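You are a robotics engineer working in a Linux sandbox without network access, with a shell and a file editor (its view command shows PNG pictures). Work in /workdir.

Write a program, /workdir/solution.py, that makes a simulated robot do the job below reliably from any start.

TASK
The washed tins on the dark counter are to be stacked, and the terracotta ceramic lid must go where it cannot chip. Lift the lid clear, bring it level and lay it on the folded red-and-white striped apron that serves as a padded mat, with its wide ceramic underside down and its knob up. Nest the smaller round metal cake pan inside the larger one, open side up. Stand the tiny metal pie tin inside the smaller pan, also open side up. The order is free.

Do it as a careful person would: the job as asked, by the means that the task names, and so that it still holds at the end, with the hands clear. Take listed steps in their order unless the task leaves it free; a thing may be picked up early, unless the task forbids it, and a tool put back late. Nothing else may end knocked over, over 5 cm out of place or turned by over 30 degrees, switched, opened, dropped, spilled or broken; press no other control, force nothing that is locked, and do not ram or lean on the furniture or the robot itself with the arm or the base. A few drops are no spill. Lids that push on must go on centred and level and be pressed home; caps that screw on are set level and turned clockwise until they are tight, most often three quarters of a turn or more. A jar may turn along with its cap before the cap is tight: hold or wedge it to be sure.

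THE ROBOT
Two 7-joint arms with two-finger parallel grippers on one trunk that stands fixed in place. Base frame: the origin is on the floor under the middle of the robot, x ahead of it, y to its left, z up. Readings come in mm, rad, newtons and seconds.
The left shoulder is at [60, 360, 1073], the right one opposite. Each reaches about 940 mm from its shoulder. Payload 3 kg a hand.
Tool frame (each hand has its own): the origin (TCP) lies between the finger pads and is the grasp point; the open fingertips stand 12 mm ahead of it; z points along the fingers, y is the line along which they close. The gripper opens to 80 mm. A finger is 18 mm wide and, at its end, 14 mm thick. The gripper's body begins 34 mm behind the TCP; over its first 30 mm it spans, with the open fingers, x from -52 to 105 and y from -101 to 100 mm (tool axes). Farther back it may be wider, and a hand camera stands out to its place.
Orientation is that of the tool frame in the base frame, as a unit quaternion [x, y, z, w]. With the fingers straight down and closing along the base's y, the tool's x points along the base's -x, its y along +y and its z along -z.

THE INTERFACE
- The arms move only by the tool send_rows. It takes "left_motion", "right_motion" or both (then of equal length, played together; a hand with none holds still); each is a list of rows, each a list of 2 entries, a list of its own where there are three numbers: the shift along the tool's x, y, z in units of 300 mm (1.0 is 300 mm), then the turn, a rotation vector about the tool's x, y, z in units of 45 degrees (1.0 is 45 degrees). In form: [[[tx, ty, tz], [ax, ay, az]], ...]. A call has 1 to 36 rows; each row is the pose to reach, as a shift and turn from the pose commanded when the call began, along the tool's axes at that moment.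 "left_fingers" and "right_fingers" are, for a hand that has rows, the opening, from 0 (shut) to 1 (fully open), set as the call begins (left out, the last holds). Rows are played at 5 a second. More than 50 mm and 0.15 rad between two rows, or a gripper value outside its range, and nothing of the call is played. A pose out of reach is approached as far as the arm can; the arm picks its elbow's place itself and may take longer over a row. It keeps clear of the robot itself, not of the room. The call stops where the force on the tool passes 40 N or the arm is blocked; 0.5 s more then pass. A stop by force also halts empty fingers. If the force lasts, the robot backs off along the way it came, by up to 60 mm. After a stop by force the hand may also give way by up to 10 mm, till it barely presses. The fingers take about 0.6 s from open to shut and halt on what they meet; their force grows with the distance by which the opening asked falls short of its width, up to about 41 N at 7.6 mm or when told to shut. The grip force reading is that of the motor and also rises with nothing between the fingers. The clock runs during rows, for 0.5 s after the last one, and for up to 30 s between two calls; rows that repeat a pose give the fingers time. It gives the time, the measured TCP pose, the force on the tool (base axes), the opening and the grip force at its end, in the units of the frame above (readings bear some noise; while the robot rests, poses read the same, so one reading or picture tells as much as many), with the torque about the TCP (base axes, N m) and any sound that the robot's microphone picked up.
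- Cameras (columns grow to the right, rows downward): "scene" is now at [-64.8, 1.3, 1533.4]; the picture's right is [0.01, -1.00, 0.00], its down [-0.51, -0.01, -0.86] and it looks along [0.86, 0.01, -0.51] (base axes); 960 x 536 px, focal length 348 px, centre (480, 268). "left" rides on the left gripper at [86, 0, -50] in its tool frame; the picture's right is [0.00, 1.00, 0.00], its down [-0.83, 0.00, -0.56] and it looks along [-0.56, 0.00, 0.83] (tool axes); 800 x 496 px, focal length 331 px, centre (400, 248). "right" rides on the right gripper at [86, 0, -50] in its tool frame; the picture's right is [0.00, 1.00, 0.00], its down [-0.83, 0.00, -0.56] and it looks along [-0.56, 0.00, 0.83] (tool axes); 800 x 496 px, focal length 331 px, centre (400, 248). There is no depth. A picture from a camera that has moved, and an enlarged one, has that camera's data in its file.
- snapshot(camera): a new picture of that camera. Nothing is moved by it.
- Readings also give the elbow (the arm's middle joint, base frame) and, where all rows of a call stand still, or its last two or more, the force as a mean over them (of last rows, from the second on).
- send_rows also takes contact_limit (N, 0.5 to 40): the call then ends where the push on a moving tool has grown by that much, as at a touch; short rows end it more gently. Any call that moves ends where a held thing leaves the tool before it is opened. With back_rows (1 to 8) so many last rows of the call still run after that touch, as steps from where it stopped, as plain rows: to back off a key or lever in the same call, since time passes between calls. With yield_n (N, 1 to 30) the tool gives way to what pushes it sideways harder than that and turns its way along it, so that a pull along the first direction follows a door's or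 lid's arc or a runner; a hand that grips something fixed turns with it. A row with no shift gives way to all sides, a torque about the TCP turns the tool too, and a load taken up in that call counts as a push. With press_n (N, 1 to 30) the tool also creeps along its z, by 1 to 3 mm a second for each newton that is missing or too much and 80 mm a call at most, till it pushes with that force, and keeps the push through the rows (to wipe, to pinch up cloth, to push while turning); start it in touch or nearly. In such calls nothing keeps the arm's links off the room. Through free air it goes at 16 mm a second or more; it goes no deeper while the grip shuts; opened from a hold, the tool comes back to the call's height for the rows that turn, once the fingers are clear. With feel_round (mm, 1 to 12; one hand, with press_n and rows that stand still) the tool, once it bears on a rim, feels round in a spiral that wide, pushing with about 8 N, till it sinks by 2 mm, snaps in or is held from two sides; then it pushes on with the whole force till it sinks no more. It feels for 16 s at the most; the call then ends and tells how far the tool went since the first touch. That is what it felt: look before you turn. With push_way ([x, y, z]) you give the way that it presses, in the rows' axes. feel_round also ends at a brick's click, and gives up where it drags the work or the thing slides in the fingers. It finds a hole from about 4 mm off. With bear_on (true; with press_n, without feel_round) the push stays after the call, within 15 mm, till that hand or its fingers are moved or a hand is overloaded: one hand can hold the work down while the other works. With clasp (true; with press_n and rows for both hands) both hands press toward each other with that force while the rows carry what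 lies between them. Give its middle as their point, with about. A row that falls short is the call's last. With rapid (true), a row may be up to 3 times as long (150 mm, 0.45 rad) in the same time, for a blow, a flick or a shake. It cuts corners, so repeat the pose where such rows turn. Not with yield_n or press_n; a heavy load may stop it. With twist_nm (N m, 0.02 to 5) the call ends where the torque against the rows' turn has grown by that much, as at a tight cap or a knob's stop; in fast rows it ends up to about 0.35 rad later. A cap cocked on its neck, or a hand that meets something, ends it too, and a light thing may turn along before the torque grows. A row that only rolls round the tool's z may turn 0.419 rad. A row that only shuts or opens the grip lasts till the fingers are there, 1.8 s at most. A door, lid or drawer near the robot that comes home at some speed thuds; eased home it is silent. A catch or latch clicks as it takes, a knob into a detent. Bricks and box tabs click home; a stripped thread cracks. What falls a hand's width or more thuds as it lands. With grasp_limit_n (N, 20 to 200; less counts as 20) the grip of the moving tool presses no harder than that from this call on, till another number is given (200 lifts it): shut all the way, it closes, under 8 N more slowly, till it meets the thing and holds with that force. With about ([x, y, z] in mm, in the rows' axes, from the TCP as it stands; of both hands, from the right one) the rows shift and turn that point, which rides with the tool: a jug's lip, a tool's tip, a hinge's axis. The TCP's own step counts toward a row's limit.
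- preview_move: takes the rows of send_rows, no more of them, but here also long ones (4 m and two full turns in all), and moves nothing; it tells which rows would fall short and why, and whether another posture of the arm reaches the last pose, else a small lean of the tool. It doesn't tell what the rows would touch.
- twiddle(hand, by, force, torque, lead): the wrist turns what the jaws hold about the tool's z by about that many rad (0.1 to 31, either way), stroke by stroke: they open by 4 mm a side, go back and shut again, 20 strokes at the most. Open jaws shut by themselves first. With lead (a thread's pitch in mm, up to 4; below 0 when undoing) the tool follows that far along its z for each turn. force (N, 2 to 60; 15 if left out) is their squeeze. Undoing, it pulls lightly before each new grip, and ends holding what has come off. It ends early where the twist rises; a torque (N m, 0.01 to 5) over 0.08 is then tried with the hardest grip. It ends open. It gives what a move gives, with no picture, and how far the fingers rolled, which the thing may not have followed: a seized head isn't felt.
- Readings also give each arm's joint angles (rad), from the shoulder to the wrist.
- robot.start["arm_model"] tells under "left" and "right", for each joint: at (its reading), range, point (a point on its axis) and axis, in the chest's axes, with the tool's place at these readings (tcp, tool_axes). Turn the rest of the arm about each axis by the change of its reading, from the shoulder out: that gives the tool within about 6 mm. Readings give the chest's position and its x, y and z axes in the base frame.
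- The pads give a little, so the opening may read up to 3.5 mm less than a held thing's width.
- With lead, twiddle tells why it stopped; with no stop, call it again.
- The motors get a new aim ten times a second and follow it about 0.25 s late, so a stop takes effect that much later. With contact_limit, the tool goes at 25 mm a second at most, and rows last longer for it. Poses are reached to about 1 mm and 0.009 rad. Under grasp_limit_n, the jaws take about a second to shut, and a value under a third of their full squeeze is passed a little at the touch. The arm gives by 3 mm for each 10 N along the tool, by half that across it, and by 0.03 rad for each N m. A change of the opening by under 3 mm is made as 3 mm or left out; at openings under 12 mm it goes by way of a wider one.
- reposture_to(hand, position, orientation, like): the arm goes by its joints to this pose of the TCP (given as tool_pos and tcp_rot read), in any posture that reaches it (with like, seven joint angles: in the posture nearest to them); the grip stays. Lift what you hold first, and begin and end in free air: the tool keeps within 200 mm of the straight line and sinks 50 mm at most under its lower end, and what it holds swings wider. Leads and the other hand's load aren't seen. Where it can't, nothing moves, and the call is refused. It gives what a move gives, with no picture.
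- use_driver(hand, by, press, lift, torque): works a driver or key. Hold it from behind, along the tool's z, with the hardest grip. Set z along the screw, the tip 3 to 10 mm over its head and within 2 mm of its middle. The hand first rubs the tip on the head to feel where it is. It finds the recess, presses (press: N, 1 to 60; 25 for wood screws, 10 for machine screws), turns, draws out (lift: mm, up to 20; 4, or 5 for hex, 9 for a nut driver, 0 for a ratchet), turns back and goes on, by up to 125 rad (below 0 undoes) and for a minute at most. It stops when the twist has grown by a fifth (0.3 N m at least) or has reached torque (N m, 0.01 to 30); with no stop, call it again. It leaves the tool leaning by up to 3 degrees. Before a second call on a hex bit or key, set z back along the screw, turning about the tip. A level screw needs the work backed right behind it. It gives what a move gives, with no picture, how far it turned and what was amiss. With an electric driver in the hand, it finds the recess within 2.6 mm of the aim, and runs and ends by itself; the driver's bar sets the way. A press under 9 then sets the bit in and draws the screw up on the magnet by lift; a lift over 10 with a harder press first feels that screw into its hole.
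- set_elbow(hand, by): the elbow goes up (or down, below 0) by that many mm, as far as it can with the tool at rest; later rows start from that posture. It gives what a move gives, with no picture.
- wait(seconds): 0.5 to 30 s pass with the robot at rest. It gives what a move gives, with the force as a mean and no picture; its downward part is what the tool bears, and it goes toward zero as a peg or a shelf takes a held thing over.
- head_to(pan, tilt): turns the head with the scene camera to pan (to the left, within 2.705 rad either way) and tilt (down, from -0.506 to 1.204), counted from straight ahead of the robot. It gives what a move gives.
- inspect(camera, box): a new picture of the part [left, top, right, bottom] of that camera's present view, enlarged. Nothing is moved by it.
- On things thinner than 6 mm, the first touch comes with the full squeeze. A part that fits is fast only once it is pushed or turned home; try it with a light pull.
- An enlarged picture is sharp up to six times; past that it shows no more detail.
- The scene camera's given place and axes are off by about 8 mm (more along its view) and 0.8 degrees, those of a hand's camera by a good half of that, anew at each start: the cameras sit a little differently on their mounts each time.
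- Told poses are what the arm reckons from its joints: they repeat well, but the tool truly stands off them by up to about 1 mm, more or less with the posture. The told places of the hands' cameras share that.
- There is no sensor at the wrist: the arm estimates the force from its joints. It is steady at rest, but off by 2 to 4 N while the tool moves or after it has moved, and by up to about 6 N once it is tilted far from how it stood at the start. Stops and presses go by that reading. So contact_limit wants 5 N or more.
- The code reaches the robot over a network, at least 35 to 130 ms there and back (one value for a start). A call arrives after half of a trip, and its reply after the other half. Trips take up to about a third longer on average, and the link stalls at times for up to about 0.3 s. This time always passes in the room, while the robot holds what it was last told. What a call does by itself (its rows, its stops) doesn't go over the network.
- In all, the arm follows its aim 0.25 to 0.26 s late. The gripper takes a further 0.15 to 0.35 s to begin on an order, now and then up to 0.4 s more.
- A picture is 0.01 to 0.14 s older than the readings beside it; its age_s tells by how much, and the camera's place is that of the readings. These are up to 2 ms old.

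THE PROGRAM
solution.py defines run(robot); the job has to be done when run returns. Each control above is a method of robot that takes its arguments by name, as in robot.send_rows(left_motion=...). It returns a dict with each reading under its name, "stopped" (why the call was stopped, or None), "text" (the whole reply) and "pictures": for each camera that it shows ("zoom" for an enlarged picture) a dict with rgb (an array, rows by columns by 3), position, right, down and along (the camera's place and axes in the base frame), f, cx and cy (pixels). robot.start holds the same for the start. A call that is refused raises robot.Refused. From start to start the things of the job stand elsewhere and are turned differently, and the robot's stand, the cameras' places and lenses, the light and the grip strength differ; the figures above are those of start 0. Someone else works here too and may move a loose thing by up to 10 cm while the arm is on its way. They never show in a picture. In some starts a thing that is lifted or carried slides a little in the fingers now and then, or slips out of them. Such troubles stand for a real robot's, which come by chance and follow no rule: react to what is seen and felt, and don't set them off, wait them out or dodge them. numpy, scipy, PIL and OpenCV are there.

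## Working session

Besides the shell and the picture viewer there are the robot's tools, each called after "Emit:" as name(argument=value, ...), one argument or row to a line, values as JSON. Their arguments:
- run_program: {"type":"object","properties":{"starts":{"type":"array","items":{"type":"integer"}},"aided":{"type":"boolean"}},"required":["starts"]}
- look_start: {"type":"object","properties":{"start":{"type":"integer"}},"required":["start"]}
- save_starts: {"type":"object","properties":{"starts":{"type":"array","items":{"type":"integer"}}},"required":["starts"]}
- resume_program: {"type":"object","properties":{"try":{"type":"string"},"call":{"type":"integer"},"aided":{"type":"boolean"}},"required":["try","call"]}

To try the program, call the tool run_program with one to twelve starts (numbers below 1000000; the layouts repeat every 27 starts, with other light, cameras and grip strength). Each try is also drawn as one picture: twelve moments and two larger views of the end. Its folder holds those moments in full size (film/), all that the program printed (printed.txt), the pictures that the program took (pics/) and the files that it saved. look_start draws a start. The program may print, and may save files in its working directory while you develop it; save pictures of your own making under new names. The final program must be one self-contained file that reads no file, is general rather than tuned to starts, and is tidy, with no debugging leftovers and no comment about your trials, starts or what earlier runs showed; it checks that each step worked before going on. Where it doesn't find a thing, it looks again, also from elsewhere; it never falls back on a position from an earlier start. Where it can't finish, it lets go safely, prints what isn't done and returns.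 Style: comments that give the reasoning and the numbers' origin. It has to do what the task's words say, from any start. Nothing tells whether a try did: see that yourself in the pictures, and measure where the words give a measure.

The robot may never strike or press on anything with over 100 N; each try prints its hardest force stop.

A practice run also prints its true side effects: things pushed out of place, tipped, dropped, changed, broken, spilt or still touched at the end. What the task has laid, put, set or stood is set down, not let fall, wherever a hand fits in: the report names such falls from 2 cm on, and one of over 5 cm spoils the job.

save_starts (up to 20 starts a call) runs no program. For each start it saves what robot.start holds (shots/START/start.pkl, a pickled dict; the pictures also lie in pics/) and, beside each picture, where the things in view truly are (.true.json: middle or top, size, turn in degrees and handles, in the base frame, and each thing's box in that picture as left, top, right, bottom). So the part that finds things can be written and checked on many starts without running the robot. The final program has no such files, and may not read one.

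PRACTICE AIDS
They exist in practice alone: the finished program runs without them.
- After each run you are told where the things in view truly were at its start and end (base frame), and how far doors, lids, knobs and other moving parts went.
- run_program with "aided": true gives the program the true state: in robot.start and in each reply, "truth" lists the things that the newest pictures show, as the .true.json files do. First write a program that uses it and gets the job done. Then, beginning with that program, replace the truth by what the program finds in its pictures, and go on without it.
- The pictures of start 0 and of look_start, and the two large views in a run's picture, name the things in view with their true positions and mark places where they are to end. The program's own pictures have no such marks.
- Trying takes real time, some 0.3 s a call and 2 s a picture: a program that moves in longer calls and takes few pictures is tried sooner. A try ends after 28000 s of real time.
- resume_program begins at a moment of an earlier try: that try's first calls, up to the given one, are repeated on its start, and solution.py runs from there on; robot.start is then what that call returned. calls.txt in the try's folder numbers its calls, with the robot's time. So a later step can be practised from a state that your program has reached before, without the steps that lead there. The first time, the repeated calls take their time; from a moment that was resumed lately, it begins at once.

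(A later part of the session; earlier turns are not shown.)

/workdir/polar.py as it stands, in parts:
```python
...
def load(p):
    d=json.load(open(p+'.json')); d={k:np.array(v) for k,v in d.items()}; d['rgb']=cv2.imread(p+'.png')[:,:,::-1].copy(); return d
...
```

Emit:
run_program(
  starts=[0,4,13,14,20,24,29,38],
  aided=true,
)

```text
start 0: the program ran to its end; ended at 63 s after 29 calls; force stops 0; side effects: none; picture: runs/006_start0/film.png
truly, at the start (base frame, mm): filter lid middle [611.0, -120.0, 993.0], turned 0.0 degrees; folded apron middle [608.0, -409.0, 915.0], turned 75.0 degrees; small cake pan middle [579.0, 93.0, 931.0], turned -106.0 degrees; empty pie tin middle [772.0, 68.0, 917.0], turned -110.0 degrees; dirty pan top [579.0, 93.0, 909.0], turned -106.0 degrees; cocoa tub lid middle [648.0, 365.0, 1086.0], turned 0.0 degrees; round cake pan middle [608.0, -120.0, 936.0], turned 0.0 degrees; pink macaron drawer middle [899.0, -38.0, 1273.0], slid to 0.0 (shut 0.0, open 115.0); cocoa tub middle [648.0, 365.0, 996.0], turned 0.0 degrees; green leaf drawer middle [899.0, -38.0, 1358.0], slid to 0.0 (shut 0.0, open 115.0); gold star drawer middle [899.0, -38.0, 1443.0], slid to 0.0 (shut 0.0, open 115.0)
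truly, at the end (base frame, mm): filter lid middle [611.0, -120.0, 993.0], turned 0.0 degrees; folded apron middle [608.0, -409.0, 915.0], turned 75.0 degrees; small cake pan middle [579.0, 93.0, 931.0], turned -106.0 degrees; empty pie tin middle [772.0, 68.0, 917.0], turned -110.0 degrees; dirty pan top [579.0, 93.0, 909.0], turned -106.0 degrees; cocoa tub lid middle [648.0, 365.0, 1086.0], turned 0.0 degrees; brown macaron drawer middle [899.0, -422.0, 1273.0], slid to 0.0 (shut 0.0, open 115.0); orange butterfly drawer middle [899.0, -422.0, 1358.0], slid to 0.0 (shut 0.0, open 115.0); yellow macaron drawer middle [899.0, -294.0, 1273.0], slid to 0.0 (shut 0.0, open 115.0); purple butterfly drawer middle [899.0, -294.0, 1358.0], slid to 0.0 (shut 0.0, open 115.0); white heart drawer middle [899.0, -422.0, 1443.0], slid to 0.0 (shut 0.0, open 115.0); cocoa tub middle [648.0, 365.0, 996.0], turned 0.0 degrees; red heart drawer middle [899.0, -294.0, 1443.0], slid to 0.0 (shut 0.0, open 115.0); pink macaron drawer middle [899.0, -38.0, 1273.0], slid to 0.0 (shut 0.0, open 115.0); green leaf drawer middle [899.0, -38.0, 1358.0], slid to 0.0 (shut 0.0, open 115.0); yellow rose drawer middle [899.0, -422.0, 1528.0], slid to 0.0 (shut 0.0, open 115.0)
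truly, parts that move: pink macaron drawer slides from 0 (shut) to 115 (open) mm: 0 at the start, 0 to 0 on the way, 0 at the end; green leaf drawer slides from 0 (shut) to 115 (open) mm: 0 at the start, 0 to 0 on the way, 0 at the end; gold star drawer slides from 0 (shut) to 115 (open) mm: 0 at the start, 0 to 0 on the way, 0 at the end; brown macaron drawer slides from 0 (shut) to 115 (open) mm: 0 at the start, 0 to 0 on the way, 0 at the end; yellow macaron drawer slides from 0 (shut) to 115 (open) mm: 0 at the start, 0 to 0 on the way, 0 at the end; orange butterfly drawer slides from 0 (shut) to 115 (open) mm: 0 at the start, 0 to 0 on the way, 0 at the end; purple butterfly drawer slides from 0 (shut) to 115 (open) mm: 0 at the start, 0 to 0 on the way, 0 at the end; white heart drawer slides from 0 (shut) to 115 (open) mm: 0 at the start, 0 to 0 on the way, 0 at the end
left 113.0 [-0.01  0.    0.01  0.    0.    0.   -0.  ]
right 113.0 [ 0. -0. -0. -0.  0.  0. -0.]
left 64.0 [-0.03 -0.    0.04 -0.   -0.01  0.    0.01]
left 66.0 [ 0. -0. -0.  0. -0. -0. -0.]
left 64.0 [-0.05 -0.    0.05 -0.   -0.01 -0.    0.01]
left 52.0 [ 0.08 -0.01 -0.08 -0.   -0.02  0.01  0.02]
left 30.0 [-0.03 -0.    0.03  0.   -0.03 -0.01  0.02]
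left 57.0 [-0.05  0.01  0.04  0.    0.03 -0.01 -0.02]
right 56.0 [-0.06 -0.01  0.07 -0.01 -0.03 -0.    0.02]
right 55.0 [ 0.03  0.01 -0.03 -0.    0.01  0.   -0.01]
right 56.0 [ 0.01 -0.   -0.01  0.   -0.   -0.   -0.  ]
right 43.0 [-0.17  0.01  0.17  0.    0.03 -0.   -0.01]
right 18.0 [-0.01 -0.01  0.02  0.   -0.03 -0.01  0.02]
right 38.0 [-0.05  0.03  0.03  0.01  0.06 -0.03 -0.04]

start 4: the program ran to its end; ended at 60 s after 27 calls; force stops 0; side effects: none; picture: runs/006_start4/film.png
truly, at the start (base frame, mm): filter lid middle [666.0, -170.0, 993.0], turned 0.0 degrees; folded apron middle [805.0, -458.0, 915.0], turned -172.0 degrees; small cake pan middle [612.0, 47.0, 931.0], turned 19.0 degrees; empty pie tin middle [901.0, 154.0, 917.0], turned 46.0 degrees; dirty pan top [612.0, 47.0, 909.0], turned 19.0 degrees; cocoa tub lid middle [703.0, 315.0, 1086.0], turned 0.0 degrees; cocoa tub middle [703.0, 315.0, 996.0], turned 0.0 degrees; round cake pan middle [663.0, -170.0, 936.0], turned 0.0 degrees; yellow macaron drawer middle [899.0, -344.0, 1273.0], slid to 0.0 (shut 0.0, open 115.0); brown macaron drawer middle [899.0, -472.0, 1273.0], slid to 0.0 (shut 0.0, open 115.0); oats tub lid middle [728.0, 510.0, 1076.0], turned 0.0 degrees; purple butterfly drawer middle [899.0, -344.0, 1358.0], slid to 0.0 (shut 0.0, open 115.0); matchbox middle [583.0, 490.0, 914.0], turned 8.0 degrees; orange butterfly drawer middle [899.0, -472.0, 1358.0], slid to 0.0 (shut 0.0, open 115.0); green macaron drawer middle [899.0, -216.0, 1273.0], slid to 0.0 (shut 0.0, open 115.0); brown leaf drawer middle [899.0, -216.0, 1358.0], slid to 0.0 (shut 0.0, open 115.0)
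truly, at the end (base frame, mm): filter lid middle [666.0, -170.0, 993.0], turned 0.0 degrees; folded apron middle [805.0, -458.0, 915.0], turned -172.0 degrees; small cake pan middle [612.0, 47.0, 931.0], turned 19.0 degrees; empty pie tin middle [901.0, 154.0, 917.0], turned 46.0 degrees; dirty pan top [612.0, 47.0, 909.0], turned 19.0 degrees; cocoa tub lid middle [703.0, 315.0, 1086.0], turned 0.0 degrees; brown macaron drawer middle [899.0, -472.0, 1273.0], slid to 0.0 (shut 0.0, open 115.0); yellow macaron drawer middle [899.0, -344.0, 1273.0], slid to 0.0 (shut 0.0, open 115.0); orange butterfly drawer middle [899.0, -472.0, 1358.0], slid to 0.0 (shut 0.0, open 115.0); purple butterfly drawer middle [899.0, -344.0, 1358.0], slid to 0.0 (shut 0.0, open 115.0); white heart drawer middle [899.0, -472.0, 1443.0], slid to 0.0 (shut 0.0, open 115.0); red heart drawer middle [899.0, -344.0, 1443.0], slid to 0.0 (shut 0.0, open 115.0); cocoa tub middle [703.0, 315.0, 996.0], turned 0.0 degrees; green macaron drawer middle [899.0, -216.0, 1273.0], slid to 0.0 (shut 0.0, open 115.0); brown leaf drawer middle [899.0, -216.0, 1358.0], slid to 0.0 (shut 0.0, open 115.0); blue star drawer middle [899.0, -216.0, 1443.0], slid to 0.0 (shut 0.0, open 115.0)
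truly, parts that move: yellow macaron drawer slides from 0 (shut) to 115 (open) mm: 0 at the start, 0 to 0 on the way, 0 at the end; brown macaron drawer slides from 0 (shut) to 115 (open) mm: 0 at the start, 0 to 0 on the way, 0 at the end; purple butterfly drawer slides from 0 (shut) to 115 (open) mm: 0 at the start, 0 to 0 on the way, 0 at the end; orange butterfly drawer slides from 0 (shut) to 115 (open) mm: 0 at the start, 0 to 0 on the way, 0 at the end; green macaron drawer slides from 0 (shut) to 115 (open) mm: 0 at the start, 0 to 0 on the way, 0 at the end; brown leaf drawer slides from 0 (shut) to 115 (open) mm: 0 at the start, 0 to 0 on the way, 0 at the end; pink macaron drawer slides from 0 (shut) to 115 (open) mm: 0 at the start, 0 to 0 on the way, 0 at the end; green leaf drawer slides from 0 (shut) to 115 (open) mm: 0 at the start, 0 to 0 on the way, 0 at the end
left 113.0 [-0.01  0.    0.01 -0.    0.    0.   -0.  ]
right 113.0 [ 0.01 -0.   -0.01 -0.   -0.01  0.01  0.01]
left 44.0 [-0.03 -0.    0.04 -0.01 -0.03 -0.    0.02]
left 42.0 [-0.01 -0.01  0.01  0.   -0.   -0.01 -0.  ]
left 50.0 [ 0.03  0.01 -0.04 -0.01  0.02  0.01 -0.01]
left 55.0 [-0.07  0.    0.07 -0.    0.    0.   -0.  ]
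left 17.0 [ 0.    0.   -0.01 -0.01  0.01  0.01 -0.  ]
left 19.0 [-0.02  0.    0.02  0.    0.01 -0.   -0.01]
right 45.0 [-0.03 -0.01  0.04  0.   -0.03 -0.01  0.01]
right 42.0 [-0.02 -0.    0.02  0.   -0.   -0.    0.01]
right 50.0 [-0.01 -0.    0.01 -0.   -0.   -0.   -0.  ]
right 43.0 [-0.11 -0.    0.11 -0.   -0.02  0.    0.01]
right 78.0 [-0.01  0.01  0.01  0.    0.03 -0.01 -0.02]

start 13: the program ran to its end; ended at 60 s after 25 calls; force stops 0; side effects: none; picture: runs/006_start13/film.png
truly, at the start (base frame, mm): filter lid middle [670.0, -70.0, 993.0], turned 0.0 degrees; folded apron middle [740.0, -345.0, 915.0], turned -67.0 degrees; small cake pan middle [617.0, 182.0, 931.0], turned -167.0 degrees; empty pie tin middle [854.0, 269.0, 917.0], turned -180.0 degrees; dirty pan top [617.0, 182.0, 909.0], turned -167.0 degrees; cocoa tub lid middle [707.0, 415.0, 1086.0], turned 0.0 degrees; cocoa tub middle [707.0, 415.0, 996.0], turned 0.0 degrees; pink macaron drawer middle [899.0, 12.0, 1273.0], slid to 0.0 (shut 0.0, open 115.0); round cake pan middle [667.0, -70.0, 936.0], turned 0.0 degrees; yellow macaron drawer middle [899.0, -244.0, 1273.0], slid to 0.0 (shut 0.0, open 115.0); green leaf drawer middle [899.0, 12.0, 1358.0], slid to 0.0 (shut 0.0, open 115.0); brown macaron drawer middle [899.0, -372.0, 1273.0], slid to 0.0 (shut 0.0, open 115.0); purple butterfly drawer middle [899.0, -244.0, 1358.0], slid to 0.0 (shut 0.0, open 115.0); green macaron drawer middle [899.0, -116.0, 1273.0], slid to 0.0 (shut 0.0, open 115.0); brown leaf drawer middle [899.0, -116.0, 1358.0], slid to 0.0 (shut 0.0, open 115.0)
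truly, at the end (base frame, mm): filter lid middle [670.0, -70.0, 993.0], turned 0.0 degrees; folded apron middle [740.0, -345.0, 915.0], turned -67.0 degrees; small cake pan middle [617.0, 182.0, 931.0], turned -167.0 degrees; empty pie tin middle [854.0, 269.0, 917.0], turned -180.0 degrees; dirty pan top [617.0, 182.0, 909.0], turned -167.0 degrees; brown macaron drawer middle [899.0, -372.0, 1273.0], slid to 0.0 (shut 0.0, open 115.0); orange butterfly drawer middle [899.0, -372.0, 1358.0], slid to 0.0 (shut 0.0, open 115.0); cocoa tub lid middle [707.0, 415.0, 1086.0], turned 0.0 degrees; yellow macaron drawer middle [899.0, -244.0, 1273.0], slid to 0.0 (shut 0.0, open 115.0); pink macaron drawer middle [899.0, 12.0, 1273.0], slid to 0.0 (shut 0.0, open 115.0); purple butterfly drawer middle [899.0, -244.0, 1358.0], slid to 0.0 (shut 0.0, open 115.0); green leaf drawer middle [899.0, 12.0, 1358.0], slid to 0.0 (shut 0.0, open 115.0); cocoa tub middle [707.0, 415.0, 996.0], turned 0.0 degrees; green macaron drawer middle [899.0, -116.0, 1273.0], slid to 0.0 (shut 0.0, open 115.0); brown leaf drawer middle [899.0, -116.0, 1358.0], slid to 0.0 (shut 0.0, open 115.0)
truly, parts that move: pink macaron drawer slides from 0 (shut) to 115 (open) mm: 0 at the start, 0 to 0 on the way, 0 at the end; yellow macaron drawer slides from 0 (shut) to 115 (open) mm: 0 at the start, 0 to 0 on the way, 0 at the end; green leaf drawer slides from 0 (shut) to 115 (open) mm: 0 at the start, 0 to 0 on the way, 0 at the end; brown macaron drawer slides from 0 (shut) to 115 (open) mm: 0 at the start, 0 to 0 on the way, 0 at the end; purple butterfly drawer slides from 0 (shut) to 115 (open) mm: 0 at the start, 0 to 0 on the way, 0 at the end; green macaron drawer slides from 0 (shut)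 to 115 (open) mm: 0 at the start, 0 to 0 on the way, 0 at the end; brown leaf drawer slides from 0 (shut) to 115 (open) mm: 0 at the start, 0 to 0 on the way, 0 at the end; counter middle drawer slides from 0 (shut) to 330 (open) mm: 0 at the start, 0 to 0 on the way, 0 at the end
left 113.0 [ 0.01 -0.   -0.01 -0.    0.01  0.   -0.01]
right 113.0 [ 0.  0. -0. -0.  0.  0.  0.]
left 64.0 [-0.03  0.    0.04 -0.   -0.02 -0.    0.01]
left 50.0 [-0.01 -0.    0.01  0.    0.   -0.    0.  ]
left 64.0 [ 0.01  0.   -0.01 -0.    0.01 -0.   -0.  ]
left 49.0 [ 0.02 -0.01 -0.02 -0.   -0.01  0.01  0.01]
left 49.0 [-0.01  0.    0.   -0.    0.01 -0.   -0.  ]
right 42.0 [-0.04 -0.01  0.07  0.   -0.04 -0.01  0.02]
right 38.0 [ 0.01  0.   -0.02  0.    0.01  0.   -0.  ]
right 25.0 [ 0.03  0.02 -0.04  0.    0.02  0.   -0.01]
right 25.0 [-0.03 -0.    0.03 -0.   -0.01  0.    0.  ]
right 73.0 [ 0.01 -0.   -0.01 -0.   -0.    0.   -0.  ]

start 14: the program ran to its end; ended at 67 s after 28 calls; force stops 0; side effects: none; picture: runs/006_start14/film.png
truly, at the start (base frame, mm): filter lid middle [643.0, -198.0, 993.0], turned 0.0 degrees; folded apron middle [787.0, -480.0, 915.0], turned -81.0 degrees; small cake pan middle [643.0, 52.0, 931.0], turned -78.0 degrees; empty pie tin middle [850.0, -208.0, 917.0], turned -168.0 degrees; dirty pan top [643.0, 52.0, 909.0], turned -78.0 degrees; cocoa tub lid middle [680.0, 287.0, 1086.0], turned 0.0 degrees; cocoa tub middle [680.0, 287.0, 996.0], turned 0.0 degrees; round cake pan middle [640.0, -198.0, 936.0], turned 0.0 degrees; pink macaron drawer middle [899.0, -88.0, 1273.0], slid to 0.0 (shut 0.0, open 115.0); green leaf drawer middle [899.0, -88.0, 1358.0], slid to 0.0 (shut 0.0, open 115.0); green macaron drawer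 middle [899.0, -216.0, 1273.0], slid to 0.0 (shut 0.0, open 115.0)
truly, at the end (base frame, mm): filter lid middle [643.0, -198.0, 993.0], turned 0.0 degrees; folded apron middle [787.0, -480.0, 915.0], turned -81.0 degrees; small cake pan middle [643.0, 52.0, 931.0], turned -78.0 degrees; empty pie tin middle [850.0, -208.0, 917.0], turned -168.0 degrees; dirty pan top [643.0, 52.0, 909.0], turned -78.0 degrees; cocoa tub lid middle [680.0, 287.0, 1086.0], turned 0.0 degrees; yellow macaron drawer middle [899.0, -344.0, 1273.0], slid to 0.0 (shut 0.0, open 115.0); brown macaron drawer middle [899.0, -472.0, 1273.0], slid to 0.0 (shut 0.0, open 115.0); purple butterfly drawer middle [899.0, -344.0, 1358.0], slid to 0.0 (shut 0.0, open 115.0); orange butterfly drawer middle [899.0, -472.0, 1358.0], slid to 0.0 (shut 0.0, open 115.0); cocoa tub middle [680.0, 287.0, 996.0], turned 0.0 degrees; green macaron drawer middle [899.0, -216.0, 1273.0], slid to 0.0 (shut 0.0, open 115.0); brown leaf drawer middle [899.0, -216.0, 1358.0], slid to 0.0 (shut 0.0, open 115.0); oats tub lid middle [705.0, 482.0, 1076.0], turned 0.0 degrees; cinnamon jar middle [900.0, 367.0, 1180.0], turned -70.0 degrees; pink macaron drawer middle [899.0, -88.0, 1273.0], slid to 0.0 (shut 0.0, open 115.0)
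truly, parts that move: pink macaron drawer slides from 0 (shut) to 115 (open) mm: 0 at the start, 0 to 0 on the way, 0 at the end; green leaf drawer slides from 0 (shut) to 115 (open) mm: 0 at the start, 0 to 0 on the way, 0 at the end; green macaron drawer slides from 0 (shut) to 115 (open) mm: 0 at the start, 0 to 0 on the way, 0 at the end; yellow macaron drawer slides from 0 (shut) to 115 (open) mm: 0 at the start, 0 to 0 on the way, 0 at the end; brown macaron drawer slides from 0 (shut) to 115 (open) mm: 0 at the start, 0 to 0 on the way, 0 at the end; purple butterfly drawer slides from 0 (shut) to 115 (open) mm: 0 at the start, 0 to 0 on the way, 0 at the end; orange butterfly drawer slides from 0 (shut) to 115 (open) mm: 0 at the start, 0 to 0 on the way, 0 at the end; brown leaf drawer slides from 0 (shut) to 115 (open) mm: 0 at the start, 0 to 0 on the way, 0 at the end
left 113.0 [-0.01  0.    0.01 -0.    0.01 -0.   -0.01]
right 113.0 [-0.02  0.01  0.01  0.    0.01 -0.01  0.  ]
left 60.0 [-0.03 -0.    0.04 -0.   -0.03 -0.    0.01]
left 65.0 [ 0.   -0.01 -0.    0.01  0.   -0.01  0.  ]
left 64.0 [ 0.02  0.01 -0.03 -0.01  0.02  0.01 -0.01]
left 56.0 [ 0.  0. -0. -0.  0. -0. -0.]
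left 29.0 [-0. -0.  0.  0.  0. -0.  0.]
right 56.0 [-0.02 -0.02  0.04  0.01 -0.03 -0.    0.01]
right 56.0 [ 0.    0.   -0.01  0.    0.   -0.   -0.  ]
right 55.0 [-0. -0. -0.  0.  0. -0. -0.]
right 43.0 [-0.03  0.01  0.04 -0.    0.   -0.    0.  ]
right 18.0 [-0.05 -0.04  0.08 -0.01 -0.1   0.03  0.04]
right 26.0 [ 0.03 -0.02 -0.02 -0.01 -0.02  0.01  0.01]

start 20: the program ran to its end; ended at 59 s after 27 calls; force stops 0; side effects: none; picture: runs/006_start20/film.png
truly, at the start (base frame, mm): filter lid middle [643.0, -170.0, 993.0], turned 0.0 degrees; folded apron middle [623.0, -433.0, 915.0], turned 75.0 degrees; small cake pan middle [642.0, 66.0, 931.0], turned -57.0 degrees; empty pie tin middle [818.0, -134.0, 917.0], turned 50.0 degrees; dirty pan top [642.0, 66.0, 909.0], turned -57.0 degrees; cocoa tub lid middle [680.0, 315.0, 1086.0], turned 0.0 degrees; cocoa tub middle [680.0, 315.0, 996.0], turned 0.0 degrees; round cake pan middle [640.0, -170.0, 936.0], turned 0.0 degrees; brown macaron drawer middle [899.0, -422.0, 1273.0], slid to 0.0 (shut 0.0, open 115.0); orange butterfly drawer middle [899.0, -422.0, 1358.0], slid to 0.0 (shut 0.0, open 115.0); yellow macaron drawer middle [899.0, -294.0, 1273.0], slid to 0.0 (shut 0.0, open 115.0); pink macaron drawer middle [899.0, -38.0, 1273.0], slid to 0.0 (shut 0.0, open 115.0); purple butterfly drawer middle [899.0, -294.0, 1358.0], slid to 0.0 (shut 0.0, open 115.0)
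truly, at the end (base frame, mm): filter lid middle [643.0, -170.0, 993.0], turned 0.0 degrees; folded apron middle [623.0, -433.0, 915.0], turned 75.0 degrees; small cake pan middle [602.0, 102.0, 931.0], turned -56.0 degrees; empty pie tin middle [818.0, -134.0, 917.0], turned 50.0 degrees; dirty pan top [602.0, 102.0, 909.0], turned -56.0 degrees; cocoa tub lid middle [680.0, 315.0, 1086.0], turned 0.0 degrees; brown macaron drawer middle [899.0, -422.0, 1273.0], slid to 0.0 (shut 0.0, open 115.0); orange butterfly drawer middle [899.0, -422.0, 1358.0], slid to 0.0 (shut 0.0, open 115.0); yellow macaron drawer middle [899.0, -294.0, 1273.0], slid to 0.0 (shut 0.0, open 115.0); purple butterfly drawer middle [899.0, -294.0, 1358.0], slid to 0.0 (shut 0.0, open 115.0); white heart drawer middle [899.0, -422.0, 1443.0], slid to 0.0 (shut 0.0, open 115.0); cocoa tub middle [680.0, 315.0, 996.0], turned 0.0 degrees; red heart drawer middle [899.0, -294.0, 1443.0], slid to 0.0 (shut 0.0, open 115.0); pink macaron drawer middle [899.0, -38.0, 1273.0], slid to 0.0 (shut 0.0, open 115.0); green leaf drawer middle [899.0, -38.0, 1358.0], slid to 0.0 (shut 0.0, open 115.0); yellow rose drawer middle [899.0, -422.0, 1528.0], slid to 0.0 (shut 0.0, open 115.0)
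truly, parts that move: brown macaron drawer slides from 0 (shut) to 115 (open) mm: 0 at the start, 0 to 0 on the way, 0 at the end; orange butterfly drawer slides from 0 (shut) to 115 (open) mm: 0 at the start, 0 to 0 on the way, 0 at the end; yellow macaron drawer slides from 0 (shut) to 115 (open) mm: 0 at the start, 0 to 0 on the way, 0 at the end; pink macaron drawer slides from 0 (shut) to 115 (open) mm: 0 at the start, 0 to 0 on the way, 0 at the end; purple butterfly drawer slides from 0 (shut) to 115 (open) mm: 0 at the start, 0 to 0 on the way, 0 at the end; green leaf drawer slides from 0 (shut) to 115 (open) mm: 0 at the start, 0 to 0 on the way, 0 at the end; gold star drawer slides from 0 (shut) to 115 (open) mm: 0 at the start, 0 to 0 on the way, 0 at the end; white heart drawer slides from 0 (shut) to 115 (open) mm: 0 at the start, 0 to 0 on the way, 0 at the end
left 113.0 [-0.02 -0.    0.02  0.    0.01 -0.   -0.01]
right 113.0 [ 0.02 -0.01 -0.01 -0.   -0.01 -0.    0.01]
left 60.0 [-0.   -0.    0.   -0.   -0.01 -0.   -0.  ]
left 65.0 [-0.02 -0.    0.02  0.   -0.01 -0.    0.01]
left 64.0 [ 0.03  0.01 -0.03 -0.01  0.02  0.01 -0.01]
left 22.0 [-0.08 -0.    0.08 -0.   -0.01 -0.   -0.  ]
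left 20.0 [ 0.05 -0.01 -0.04 -0.   -0.04  0.02  0.03]
right 56.0 [-0.02 -0.    0.02  0.   -0.01 -0.    0.01]
right 55.0 [-0.06 -0.01  0.06 -0.   -0.01 -0.    0.01]
right 56.0 [-0.05 -0.01  0.05  0.   -0.01 -0.    0.01]
right 43.0 [-0.09  0.    0.09  0.   -0.   -0.    0.  ]
right 16.0 [ 0.   -0.    0.    0.01 -0.   -0.    0.  ]
right 25.0 [-0.01  0.01  0.   -0.01  0.02  0.01 -0.02]

start 24: the program ran to its end; ended at 64 s after 26 calls; force stops 0; side effects: none; picture: runs/006_start24/film.png
truly, at the start (base frame, mm): filter lid middle [609.0, -70.0, 993.0], turned 0.0 degrees; folded apron middle [793.0, -334.0, 915.0], turned -46.0 degrees; small cake pan middle [620.0, 194.0, 931.0], turned 166.0 degrees; empty pie tin middle [957.0, 197.0, 917.0], turned 63.0 degrees; dirty pan top [620.0, 194.0, 909.0], turned 166.0 degrees; round cake pan middle [606.0, -70.0, 936.0], turned 0.0 degrees; cocoa tub lid middle [646.0, 415.0, 1086.0], turned 0.0 degrees; cocoa tub middle [646.0, 415.0, 996.0], turned 0.0 degrees; yellow macaron drawer middle [899.0, -244.0, 1273.0], slid to 0.0 (shut 0.0, open 115.0); green macaron drawer middle [899.0, -116.0, 1273.0], slid to 0.0 (shut 0.0, open 115.0); purple butterfly drawer middle [899.0, -244.0, 1358.0], slid to 0.0 (shut 0.0, open 115.0); brown leaf drawer middle [899.0, -116.0, 1358.0], slid to 0.0 (shut 0.0, open 115.0); orange butterfly drawer middle [899.0, -372.0, 1358.0], slid to 0.0 (shut 0.0, open 115.0)
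truly, at the end (base frame, mm): filter lid middle [609.0, -70.0, 993.0], turned 0.0 degrees; folded apron middle [793.0, -334.0, 915.0], turned -46.0 degrees; small cake pan middle [620.0, 194.0, 931.0], turned 166.0 degrees; empty pie tin middle [957.0, 197.0, 917.0], turned 63.0 degrees; dirty pan top [620.0, 194.0, 909.0], turned 166.0 degrees; cocoa tub lid middle [646.0, 415.0, 1086.0], turned 0.0 degrees; brown macaron drawer middle [899.0, -372.0, 1273.0], slid to 0.0 (shut 0.0, open 115.0); orange butterfly drawer middle [899.0, -372.0, 1358.0], slid to 0.0 (shut 0.0, open 115.0); white heart drawer middle [899.0, -372.0, 1443.0], slid to 0.0 (shut 0.0, open 115.0); pink macaron drawer middle [899.0, 12.0, 1273.0], slid to 0.0 (shut 0.0, open 115.0); yellow macaron drawer middle [899.0, -244.0, 1273.0], slid to 0.0 (shut 0.0, open 115.0); green leaf drawer middle [899.0, 12.0, 1358.0], slid to 0.0 (shut 0.0, open 115.0); purple butterfly drawer middle [899.0, -244.0, 1358.0], slid to 0.0 (shut 0.0, open 115.0); gold star drawer middle [899.0, 12.0, 1443.0], slid to 0.0 (shut 0.0, open 115.0); red heart drawer middle [899.0, -244.0, 1443.0], slid to 0.0 (shut 0.0, open 115.0); cocoa tub middle [646.0, 415.0, 996.0], turned 0.0 degrees
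truly, parts that move: yellow macaron drawer slides from 0 (shut) to 115 (open) mm: 0 at the start, 0 to 0 on the way, 0 at the end; green macaron drawer slides from 0 (shut) to 115 (open) mm: 0 at the start, 0 to 0 on the way, 0 at the end; purple butterfly drawer slides from 0 (shut) to 115 (open) mm: 0 at the start, 0 to 0 on the way, 0 at the end; brown leaf drawer slides from 0 (shut) to 115 (open) mm: 0 at the start, 0 to 0 on the way, 0 at the end; orange butterfly drawer slides from 0 (shut) to 115 (open) mm: 0 at the start, 0 to 0 on the way, 0 at the end; pink macaron drawer slides from 0 (shut) to 115 (open) mm: 0 at the start, 0 to 0 on the way, 0 at the end; green leaf drawer slides from 0 (shut) to 115 (open) mm: 0 at the start, 0 to 0 on the way, 0 at the end; gold star drawer slides from 0 (shut) to 115 (open) mm: 0 at the start, 0 to 0 on the way, 0 at the end
left 113.0 [ 0. -0. -0.  0. -0.  0. -0.]
right 113.0 [ 0.01 -0.01 -0.01  0.   -0.01  0.    0.  ]
left 64.0 [-0.03 -0.    0.03 -0.01 -0.01  0.    0.  ]
left 65.0 [-0.05 -0.01  0.05  0.   -0.01 -0.01  0.  ]
left 64.0 [-0.04 -0.    0.04  0.   -0.01 -0.    0.01]
left 56.0 [ 0.1  -0.01 -0.1  -0.   -0.01  0.    0.01]
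left 45.0 [-0.01  0.01  0.01  0.    0.01 -0.01 -0.  ]
right 38.0 [-0.03  0.    0.03 -0.01 -0.01  0.01  0.01]
right 40.0 [ 0.01 -0.   -0.01  0.   -0.   -0.01 -0.  ]
right 55.0 [-0.06 -0.    0.06 -0.01 -0.01  0.01  0.01]
right 43.0 [-0.1  -0.    0.1   0.    0.   -0.01 -0.01]
right 76.0 [ 0.02 -0.01 -0.01 -0.   -0.02  0.01  0.02]

start 29: the program ran to its end; ended at 62 s after 29 calls; force stops 0; side effects: none; picture: runs/006_start29/film.png
truly, at the start (base frame, mm): filter lid middle [643.0, -101.0, 993.0], turned 0.0 degrees; folded apron middle [883.0, -371.0, 915.0], turned -76.0 degrees; small cake pan middle [656.0, 121.0, 931.0], turned 112.0 degrees; empty pie tin middle [817.0, -18.0, 917.0], turned -15.0 degrees; dirty pan top [656.0, 121.0, 909.0], turned 112.0 degrees; cocoa tub lid middle [680.0, 384.0, 1086.0], turned 0.0 degrees; cocoa tub middle [680.0, 384.0, 996.0], turned 0.0 degrees; round cake pan middle [640.0, -101.0, 936.0], turned 0.0 degrees; yellow macaron drawer middle [899.0, -244.0, 1273.0], slid to 0.0 (shut 0.0, open 115.0); brown macaron drawer middle [899.0, -372.0, 1273.0], slid to 0.0 (shut 0.0, open 115.0); purple butterfly drawer middle [899.0, -244.0, 1358.0], slid to 0.0 (shut 0.0, open 115.0); orange butterfly drawer middle [899.0, -372.0, 1358.0], slid to 0.0 (shut 0.0, open 115.0); green macaron drawer middle [899.0, -116.0, 1273.0], slid to 0.0 (shut 0.0, open 115.0)
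truly, at the end (base frame, mm): filter lid middle [643.0, -101.0, 993.0], turned 0.0 degrees; folded apron middle [883.0, -371.0, 915.0], turned -76.0 degrees; small cake pan middle [598.0, 134.0, 931.0], turned 113.0 degrees; empty pie tin middle [817.0, -18.0, 917.0], turned -15.0 degrees; dirty pan top [598.0, 134.0, 909.0], turned 113.0 degrees; cocoa tub lid middle [680.0, 384.0, 1086.0], turned 0.0 degrees; brown macaron drawer middle [899.0, -372.0, 1273.0], slid to 0.0 (shut 0.0, open 115.0); orange butterfly drawer middle [899.0, -372.0, 1358.0], slid to 0.0 (shut 0.0, open 115.0); white heart drawer middle [899.0, -372.0, 1443.0], slid to 0.0 (shut 0.0, open 115.0); yellow macaron drawer middle [899.0, -244.0, 1273.0], slid to 0.0 (shut 0.0, open 115.0); pink macaron drawer middle [899.0, 12.0, 1273.0], slid to 0.0 (shut 0.0, open 115.0); purple butterfly drawer middle [899.0, -244.0, 1358.0], slid to 0.0 (shut 0.0, open 115.0); green leaf drawer middle [899.0, 12.0, 1358.0], slid to 0.0 (shut 0.0, open 115.0); cocoa tub middle [680.0, 384.0, 996.0], turned 0.0 degrees; red heart drawer middle [899.0, -244.0, 1443.0], slid to 0.0 (shut 0.0, open 115.0); gold star drawer middle [899.0, 12.0, 1443.0], slid to 0.0 (shut 0.0, open 115.0)
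truly, parts that move: yellow macaron drawer slides from 0 (shut) to 115 (open) mm: 0 at the start, 0 to 0 on the way, 0 at the end; brown macaron drawer slides from 0 (shut) to 115 (open) mm: 0 at the start, 0 to 0 on the way, 0 at the end; purple butterfly drawer slides from 0 (shut) to 115 (open) mm: 0 at the start, 0 to 0 on the way, 0 at the end; orange butterfly drawer slides from 0 (shut) to 115 (open) mm: 0 at the start, 0 to 0 on the way, 0 at the end; green macaron drawer slides from 0 (shut) to 115 (open) mm: 0 at the start, 0 to 0 on the way, 0 at the end; pink macaron drawer slides from 0 (shut) to 115 (open) mm: 0 at the start, 0 to 0 on the way, 0 at the end; green leaf drawer slides from 0 (shut) to 115 (open) mm: 0 at the start, 0 to 0 on the way, 0 at the end; gold star drawer slides from 0 (shut) to 115 (open) mm: 0 at the start, 0 to 0 on the way, 0 at the end
left 113.0 [-0.01  0.    0.01  0.   -0.   -0.    0.  ]
right 113.0 [ 0.01 -0.   -0.01 -0.   -0.    0.    0.  ]
left 64.0 [-0.03 -0.    0.04 -0.   -0.01 -0.    0.01]
left 66.0 [ 0.  0. -0. -0. -0. -0.  0.]
left 64.0 [ 0. -0. -0.  0.  0.  0. -0.]
left 39.0 [-0.06 -0.    0.06 -0.   -0.01  0.    0.01]
left 16.0 [ 0.03  0.   -0.05  0.    0.05 -0.   -0.02]
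left 32.0 [-0.04  0.01  0.03  0.    0.02 -0.01 -0.02]
right 56.0 [-0.04 -0.01  0.05 -0.   -0.02  0.    0.02]
right 56.0 [ 0.02  0.   -0.03  0.    0.01 -0.   -0.01]
right 56.0 [-0.02 -0.01  0.03 -0.   -0.01  0.    0.01]
right 43.0 [-0.1  -0.    0.1  -0.01 -0.01  0.01  0.  ]
right 19.0 [-0.01 -0.    0.01  0.   -0.02 -0.    0.01]
right 14.0 [-0.03  0.02  0.02  0.    0.04 -0.01 -0.03]

start 38: the program ran to its end; ended at 65 s after 29 calls; force stops 0; side effects: none; picture: runs/006_start38/film.png
truly, at the start (base frame, mm): filter lid middle [643.0, -113.0, 993.0], turned 0.0 degrees; folded apron middle [821.0, -378.0, 915.0], turned -165.0 degrees; small cake pan middle [774.0, 131.0, 931.0], turned 86.0 degrees; empty pie tin middle [881.0, -25.0, 917.0], turned 157.0 degrees; dirty pan top [774.0, 131.0, 909.0], turned 86.0 degrees; cocoa tub lid middle [680.0, 372.0, 1086.0], turned 0.0 degrees; pink macaron drawer middle [899.0, 12.0, 1273.0], slid to 0.0 (shut 0.0, open 115.0); round cake pan middle [640.0, -113.0, 936.0], turned 0.0 degrees; cocoa tub middle [680.0, 372.0, 996.0], turned 0.0 degrees; yellow macaron drawer middle [899.0, -244.0, 1273.0], slid to 0.0 (shut 0.0, open 115.0); green macaron drawer middle [899.0, -116.0, 1273.0], slid to 0.0 (shut 0.0, open 115.0); cinnamon jar middle [900.0, 452.0, 1180.0], turned -70.0 degrees; guava paste tub lid middle [910.0, 437.0, 1091.0], turned 0.0 degrees; oats tub lid middle [705.0, 567.0, 1076.0], turned 0.0 degrees; guava paste tub middle [910.0, 437.0, 999.0], turned 0.0 degrees
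truly, at the end (base frame, mm): filter lid middle [643.0, -113.0, 993.0], turned 0.0 degrees; folded apron middle [821.0, -378.0, 915.0], turned -165.0 degrees; small cake pan middle [818.0, 163.0, 931.0], turned 87.0 degrees; empty pie tin middle [881.0, -25.0, 917.0], turned 157.0 degrees; dirty pan top [818.0, 163.0, 909.0], turned 87.0 degrees; cocoa tub lid middle [680.0, 372.0, 1086.0], turned 0.0 degrees; brown macaron drawer middle [899.0, -372.0, 1273.0], slid to 0.0 (shut 0.0, open 115.0); yellow macaron drawer middle [899.0, -244.0, 1273.0], slid to 0.0 (shut 0.0, open 115.0); pink macaron drawer middle [899.0, 12.0, 1273.0], slid to 0.0 (shut 0.0, open 115.0); cocoa tub middle [680.0, 372.0, 996.0], turned 0.0 degrees; green macaron drawer middle [899.0, -116.0, 1273.0], slid to 0.0 (shut 0.0, open 115.0)
truly, parts that move: pink macaron drawer slides from 0 (shut) to 115 (open) mm: 0 at the start, 0 to 0 on the way, 0 at the end; yellow macaron drawer slides from 0 (shut) to 115 (open) mm: 0 at the start, 0 to 0 on the way, 0 at the end; green macaron drawer slides from 0 (shut) to 115 (open) mm: 0 at the start, 0 to 0 on the way, 0 at the end; counter middle drawer slides from 0 (shut) to 330 (open) mm: 0 at the start, 0 to 0 on the way, 0 at the end; counter right drawer slides from 0 (shut) to 330 (open) mm: 0 at the start, 0 to 0 on the way, 0 at the end; brown macaron drawer slides from 0 (shut) to 115 (open) mm: 0 at the start, 0 to 0 on the way, 0 at the end
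left 113.0 [ 0.01  0.   -0.01 -0.   -0.    0.    0.01]
right 113.0 [ 0.01 -0.01 -0.01  0.   -0.02 -0.    0.02]
left 64.0 [-0.01 -0.01  0.02  0.01 -0.01 -0.    0.  ]
left 65.0 [-0.03 -0.    0.04 -0.   -0.01  0.    0.01]
left 64.0 [ 0.04  0.   -0.04 -0.01  0.01  0.   -0.  ]
left 20.0 [-0.04  0.    0.04 -0.01 -0.01  0.    0.01]
left 27.0 [-0.   -0.01 -0.    0.01 -0.   -0.    0.  ]
left 23.0 [ 0.05 -0.   -0.04  0.   -0.04  0.01  0.03]
right 56.0 [-0.02 -0.01  0.03  0.01 -0.01 -0.    0.  ]
right 56.0 [ 0.    0.   -0.01  0.    0.   -0.   -0.  ]
right 56.0 [-0.06 -0.01  0.06  0.   -0.02 -0.01  0.02]
right 43.0 [-0.1  -0.    0.1   0.   -0.01 -0.    0.01]
right 22.0 [-0.01 -0.    0.02  0.01 -0.03  0.    0.02]
right 24.0 [-0.02  0.01  0.    0.    0.02 -0.02 -0.03]
```

```bash
cd /workdir && ls runs/006_start20 && python3 - <<'E'
import pickle,numpy as np,cv2
for s in (20,29,38):
    V=pickle.load(open(f'runs/006_start{s}/views.pkl','rb'))
    print(s,[(v[0],v[1][0],np.round(v[5]).astype(int).tolist(),[t['centre'][:2] for t in v[4] if t['name']=='small cake pan']) for v in V])
V=pickle.load(open('runs/006_start0/views.pkl','rb'))
ims=[cv2.resize(v[2]['rgb'][:,:,::-1],None,fx=0.55,fy=0.55,interpolation=cv2.INTER_AREA) for v in V]
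while len(ims)%3: ims.append(ims[0]*0)
cv2.imwrite('v/a.png',np.vstack([np.hstack(ims[i:i+3]) for i in range(0,len(ims),3)]))
E
```

```text
calls.txt
film
film.png
pics
printed.txt
solution.py
views.pkl
20 [('post', 'l', [569, 177, 1296], [[642.0, 66.0]]), ('post', 'r', [570, -407, 1297], [[642.0, 66.0]]), ('spin180', 'l', [684, 0, 1090], [[642.0, 66.0]]), ('spin90', 'l', [643, 40, 1090], [[642.0, 66.0]]), ('spin0', 'l', [603, 0, 1091], [[642.0, 66.0]]), ('test small cake pan', 'l', [575, 101, 1023], [[602.0, 102.0]]), ('spin180', 'r', [682, -160, 1090], [[602.0, 102.0]]), ('spin90', 'r', [643, -201, 1090], [[602.0, 102.0]]), ('spin0', 'r', [603, -159, 1090], [[602.0, 102.0]]), ('test filter lid', 'r', [643, -170, 1088], [[602.0, 102.0]]), ('test empty pie tin', 'r', [817, -134, 1001], [[602.0, 102.0]])]
29 [('post', 'l', [569, 177, 1296], [[656.0, 121.0]]), ('post', 'r', [570, -407, 1296], [[656.0, 121.0]]), ('spin180', 'l', [683, 67, 1091], [[656.0, 121.0]]), ('spin90', 'l', [644, 109, 1090], [[656.0, 121.0]]), ('spin0', 'l', [602, 69, 1090], [[656.0, 121.0]]), ('test small cake pan', 'l', [585, 150, 1024], [[656.0, 121.0]]), ('test empty pie tin', 'l', [817, -18, 1002], [[598.0, 134.0]]), ('spin180', 'r', [683, -90, 1090], [[598.0, 134.0]]), ('spin90', 'r', [644, -131, 1091], [[598.0, 134.0]]), ('spin0', 'r', [603, -91, 1090], [[598.0, 134.0]]), ('test filter lid', 'r', [643, -100, 1088], [[598.0, 134.0]]), ('test empty pie tin', 'r', [817, -19, 1002], [[598.0, 134.0]])]
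38 [('post', 'l', [570, 177, 1296], [[774.0, 131.0]]), ('post', 'r', [569, -407, 1296], [[774.0, 131.0]]), ('spin180', 'l', [681, 57, 1089], [[774.0, 131.0]]), ('spin90', 'l', [643, 98, 1090], [[774.0, 131.0]]), ('spin0', 'l', [603, 56, 1090], [[774.0, 131.0]]), ('test small cake pan', 'l', [703, 154, 1023], [[774.0, 131.0]]), ('test empty pie tin', 'l', [881, -25, 1003], [[818.0, 163.0]]), ('spin180', 'r', [681, -103, 1090], [[818.0, 163.0]]), ('spin90', 'r', [644, -143, 1090], [[818.0, 163.0]]), ('spin0', 'r', [603, -103, 1090], [[818.0, 163.0]]), ('test filter lid', 'r', [643, -112, 1088], [[818.0, 163.0]]), ('test empty pie tin', 'r', [880, -26, 1001], [[818.0, 163.0]])]
```

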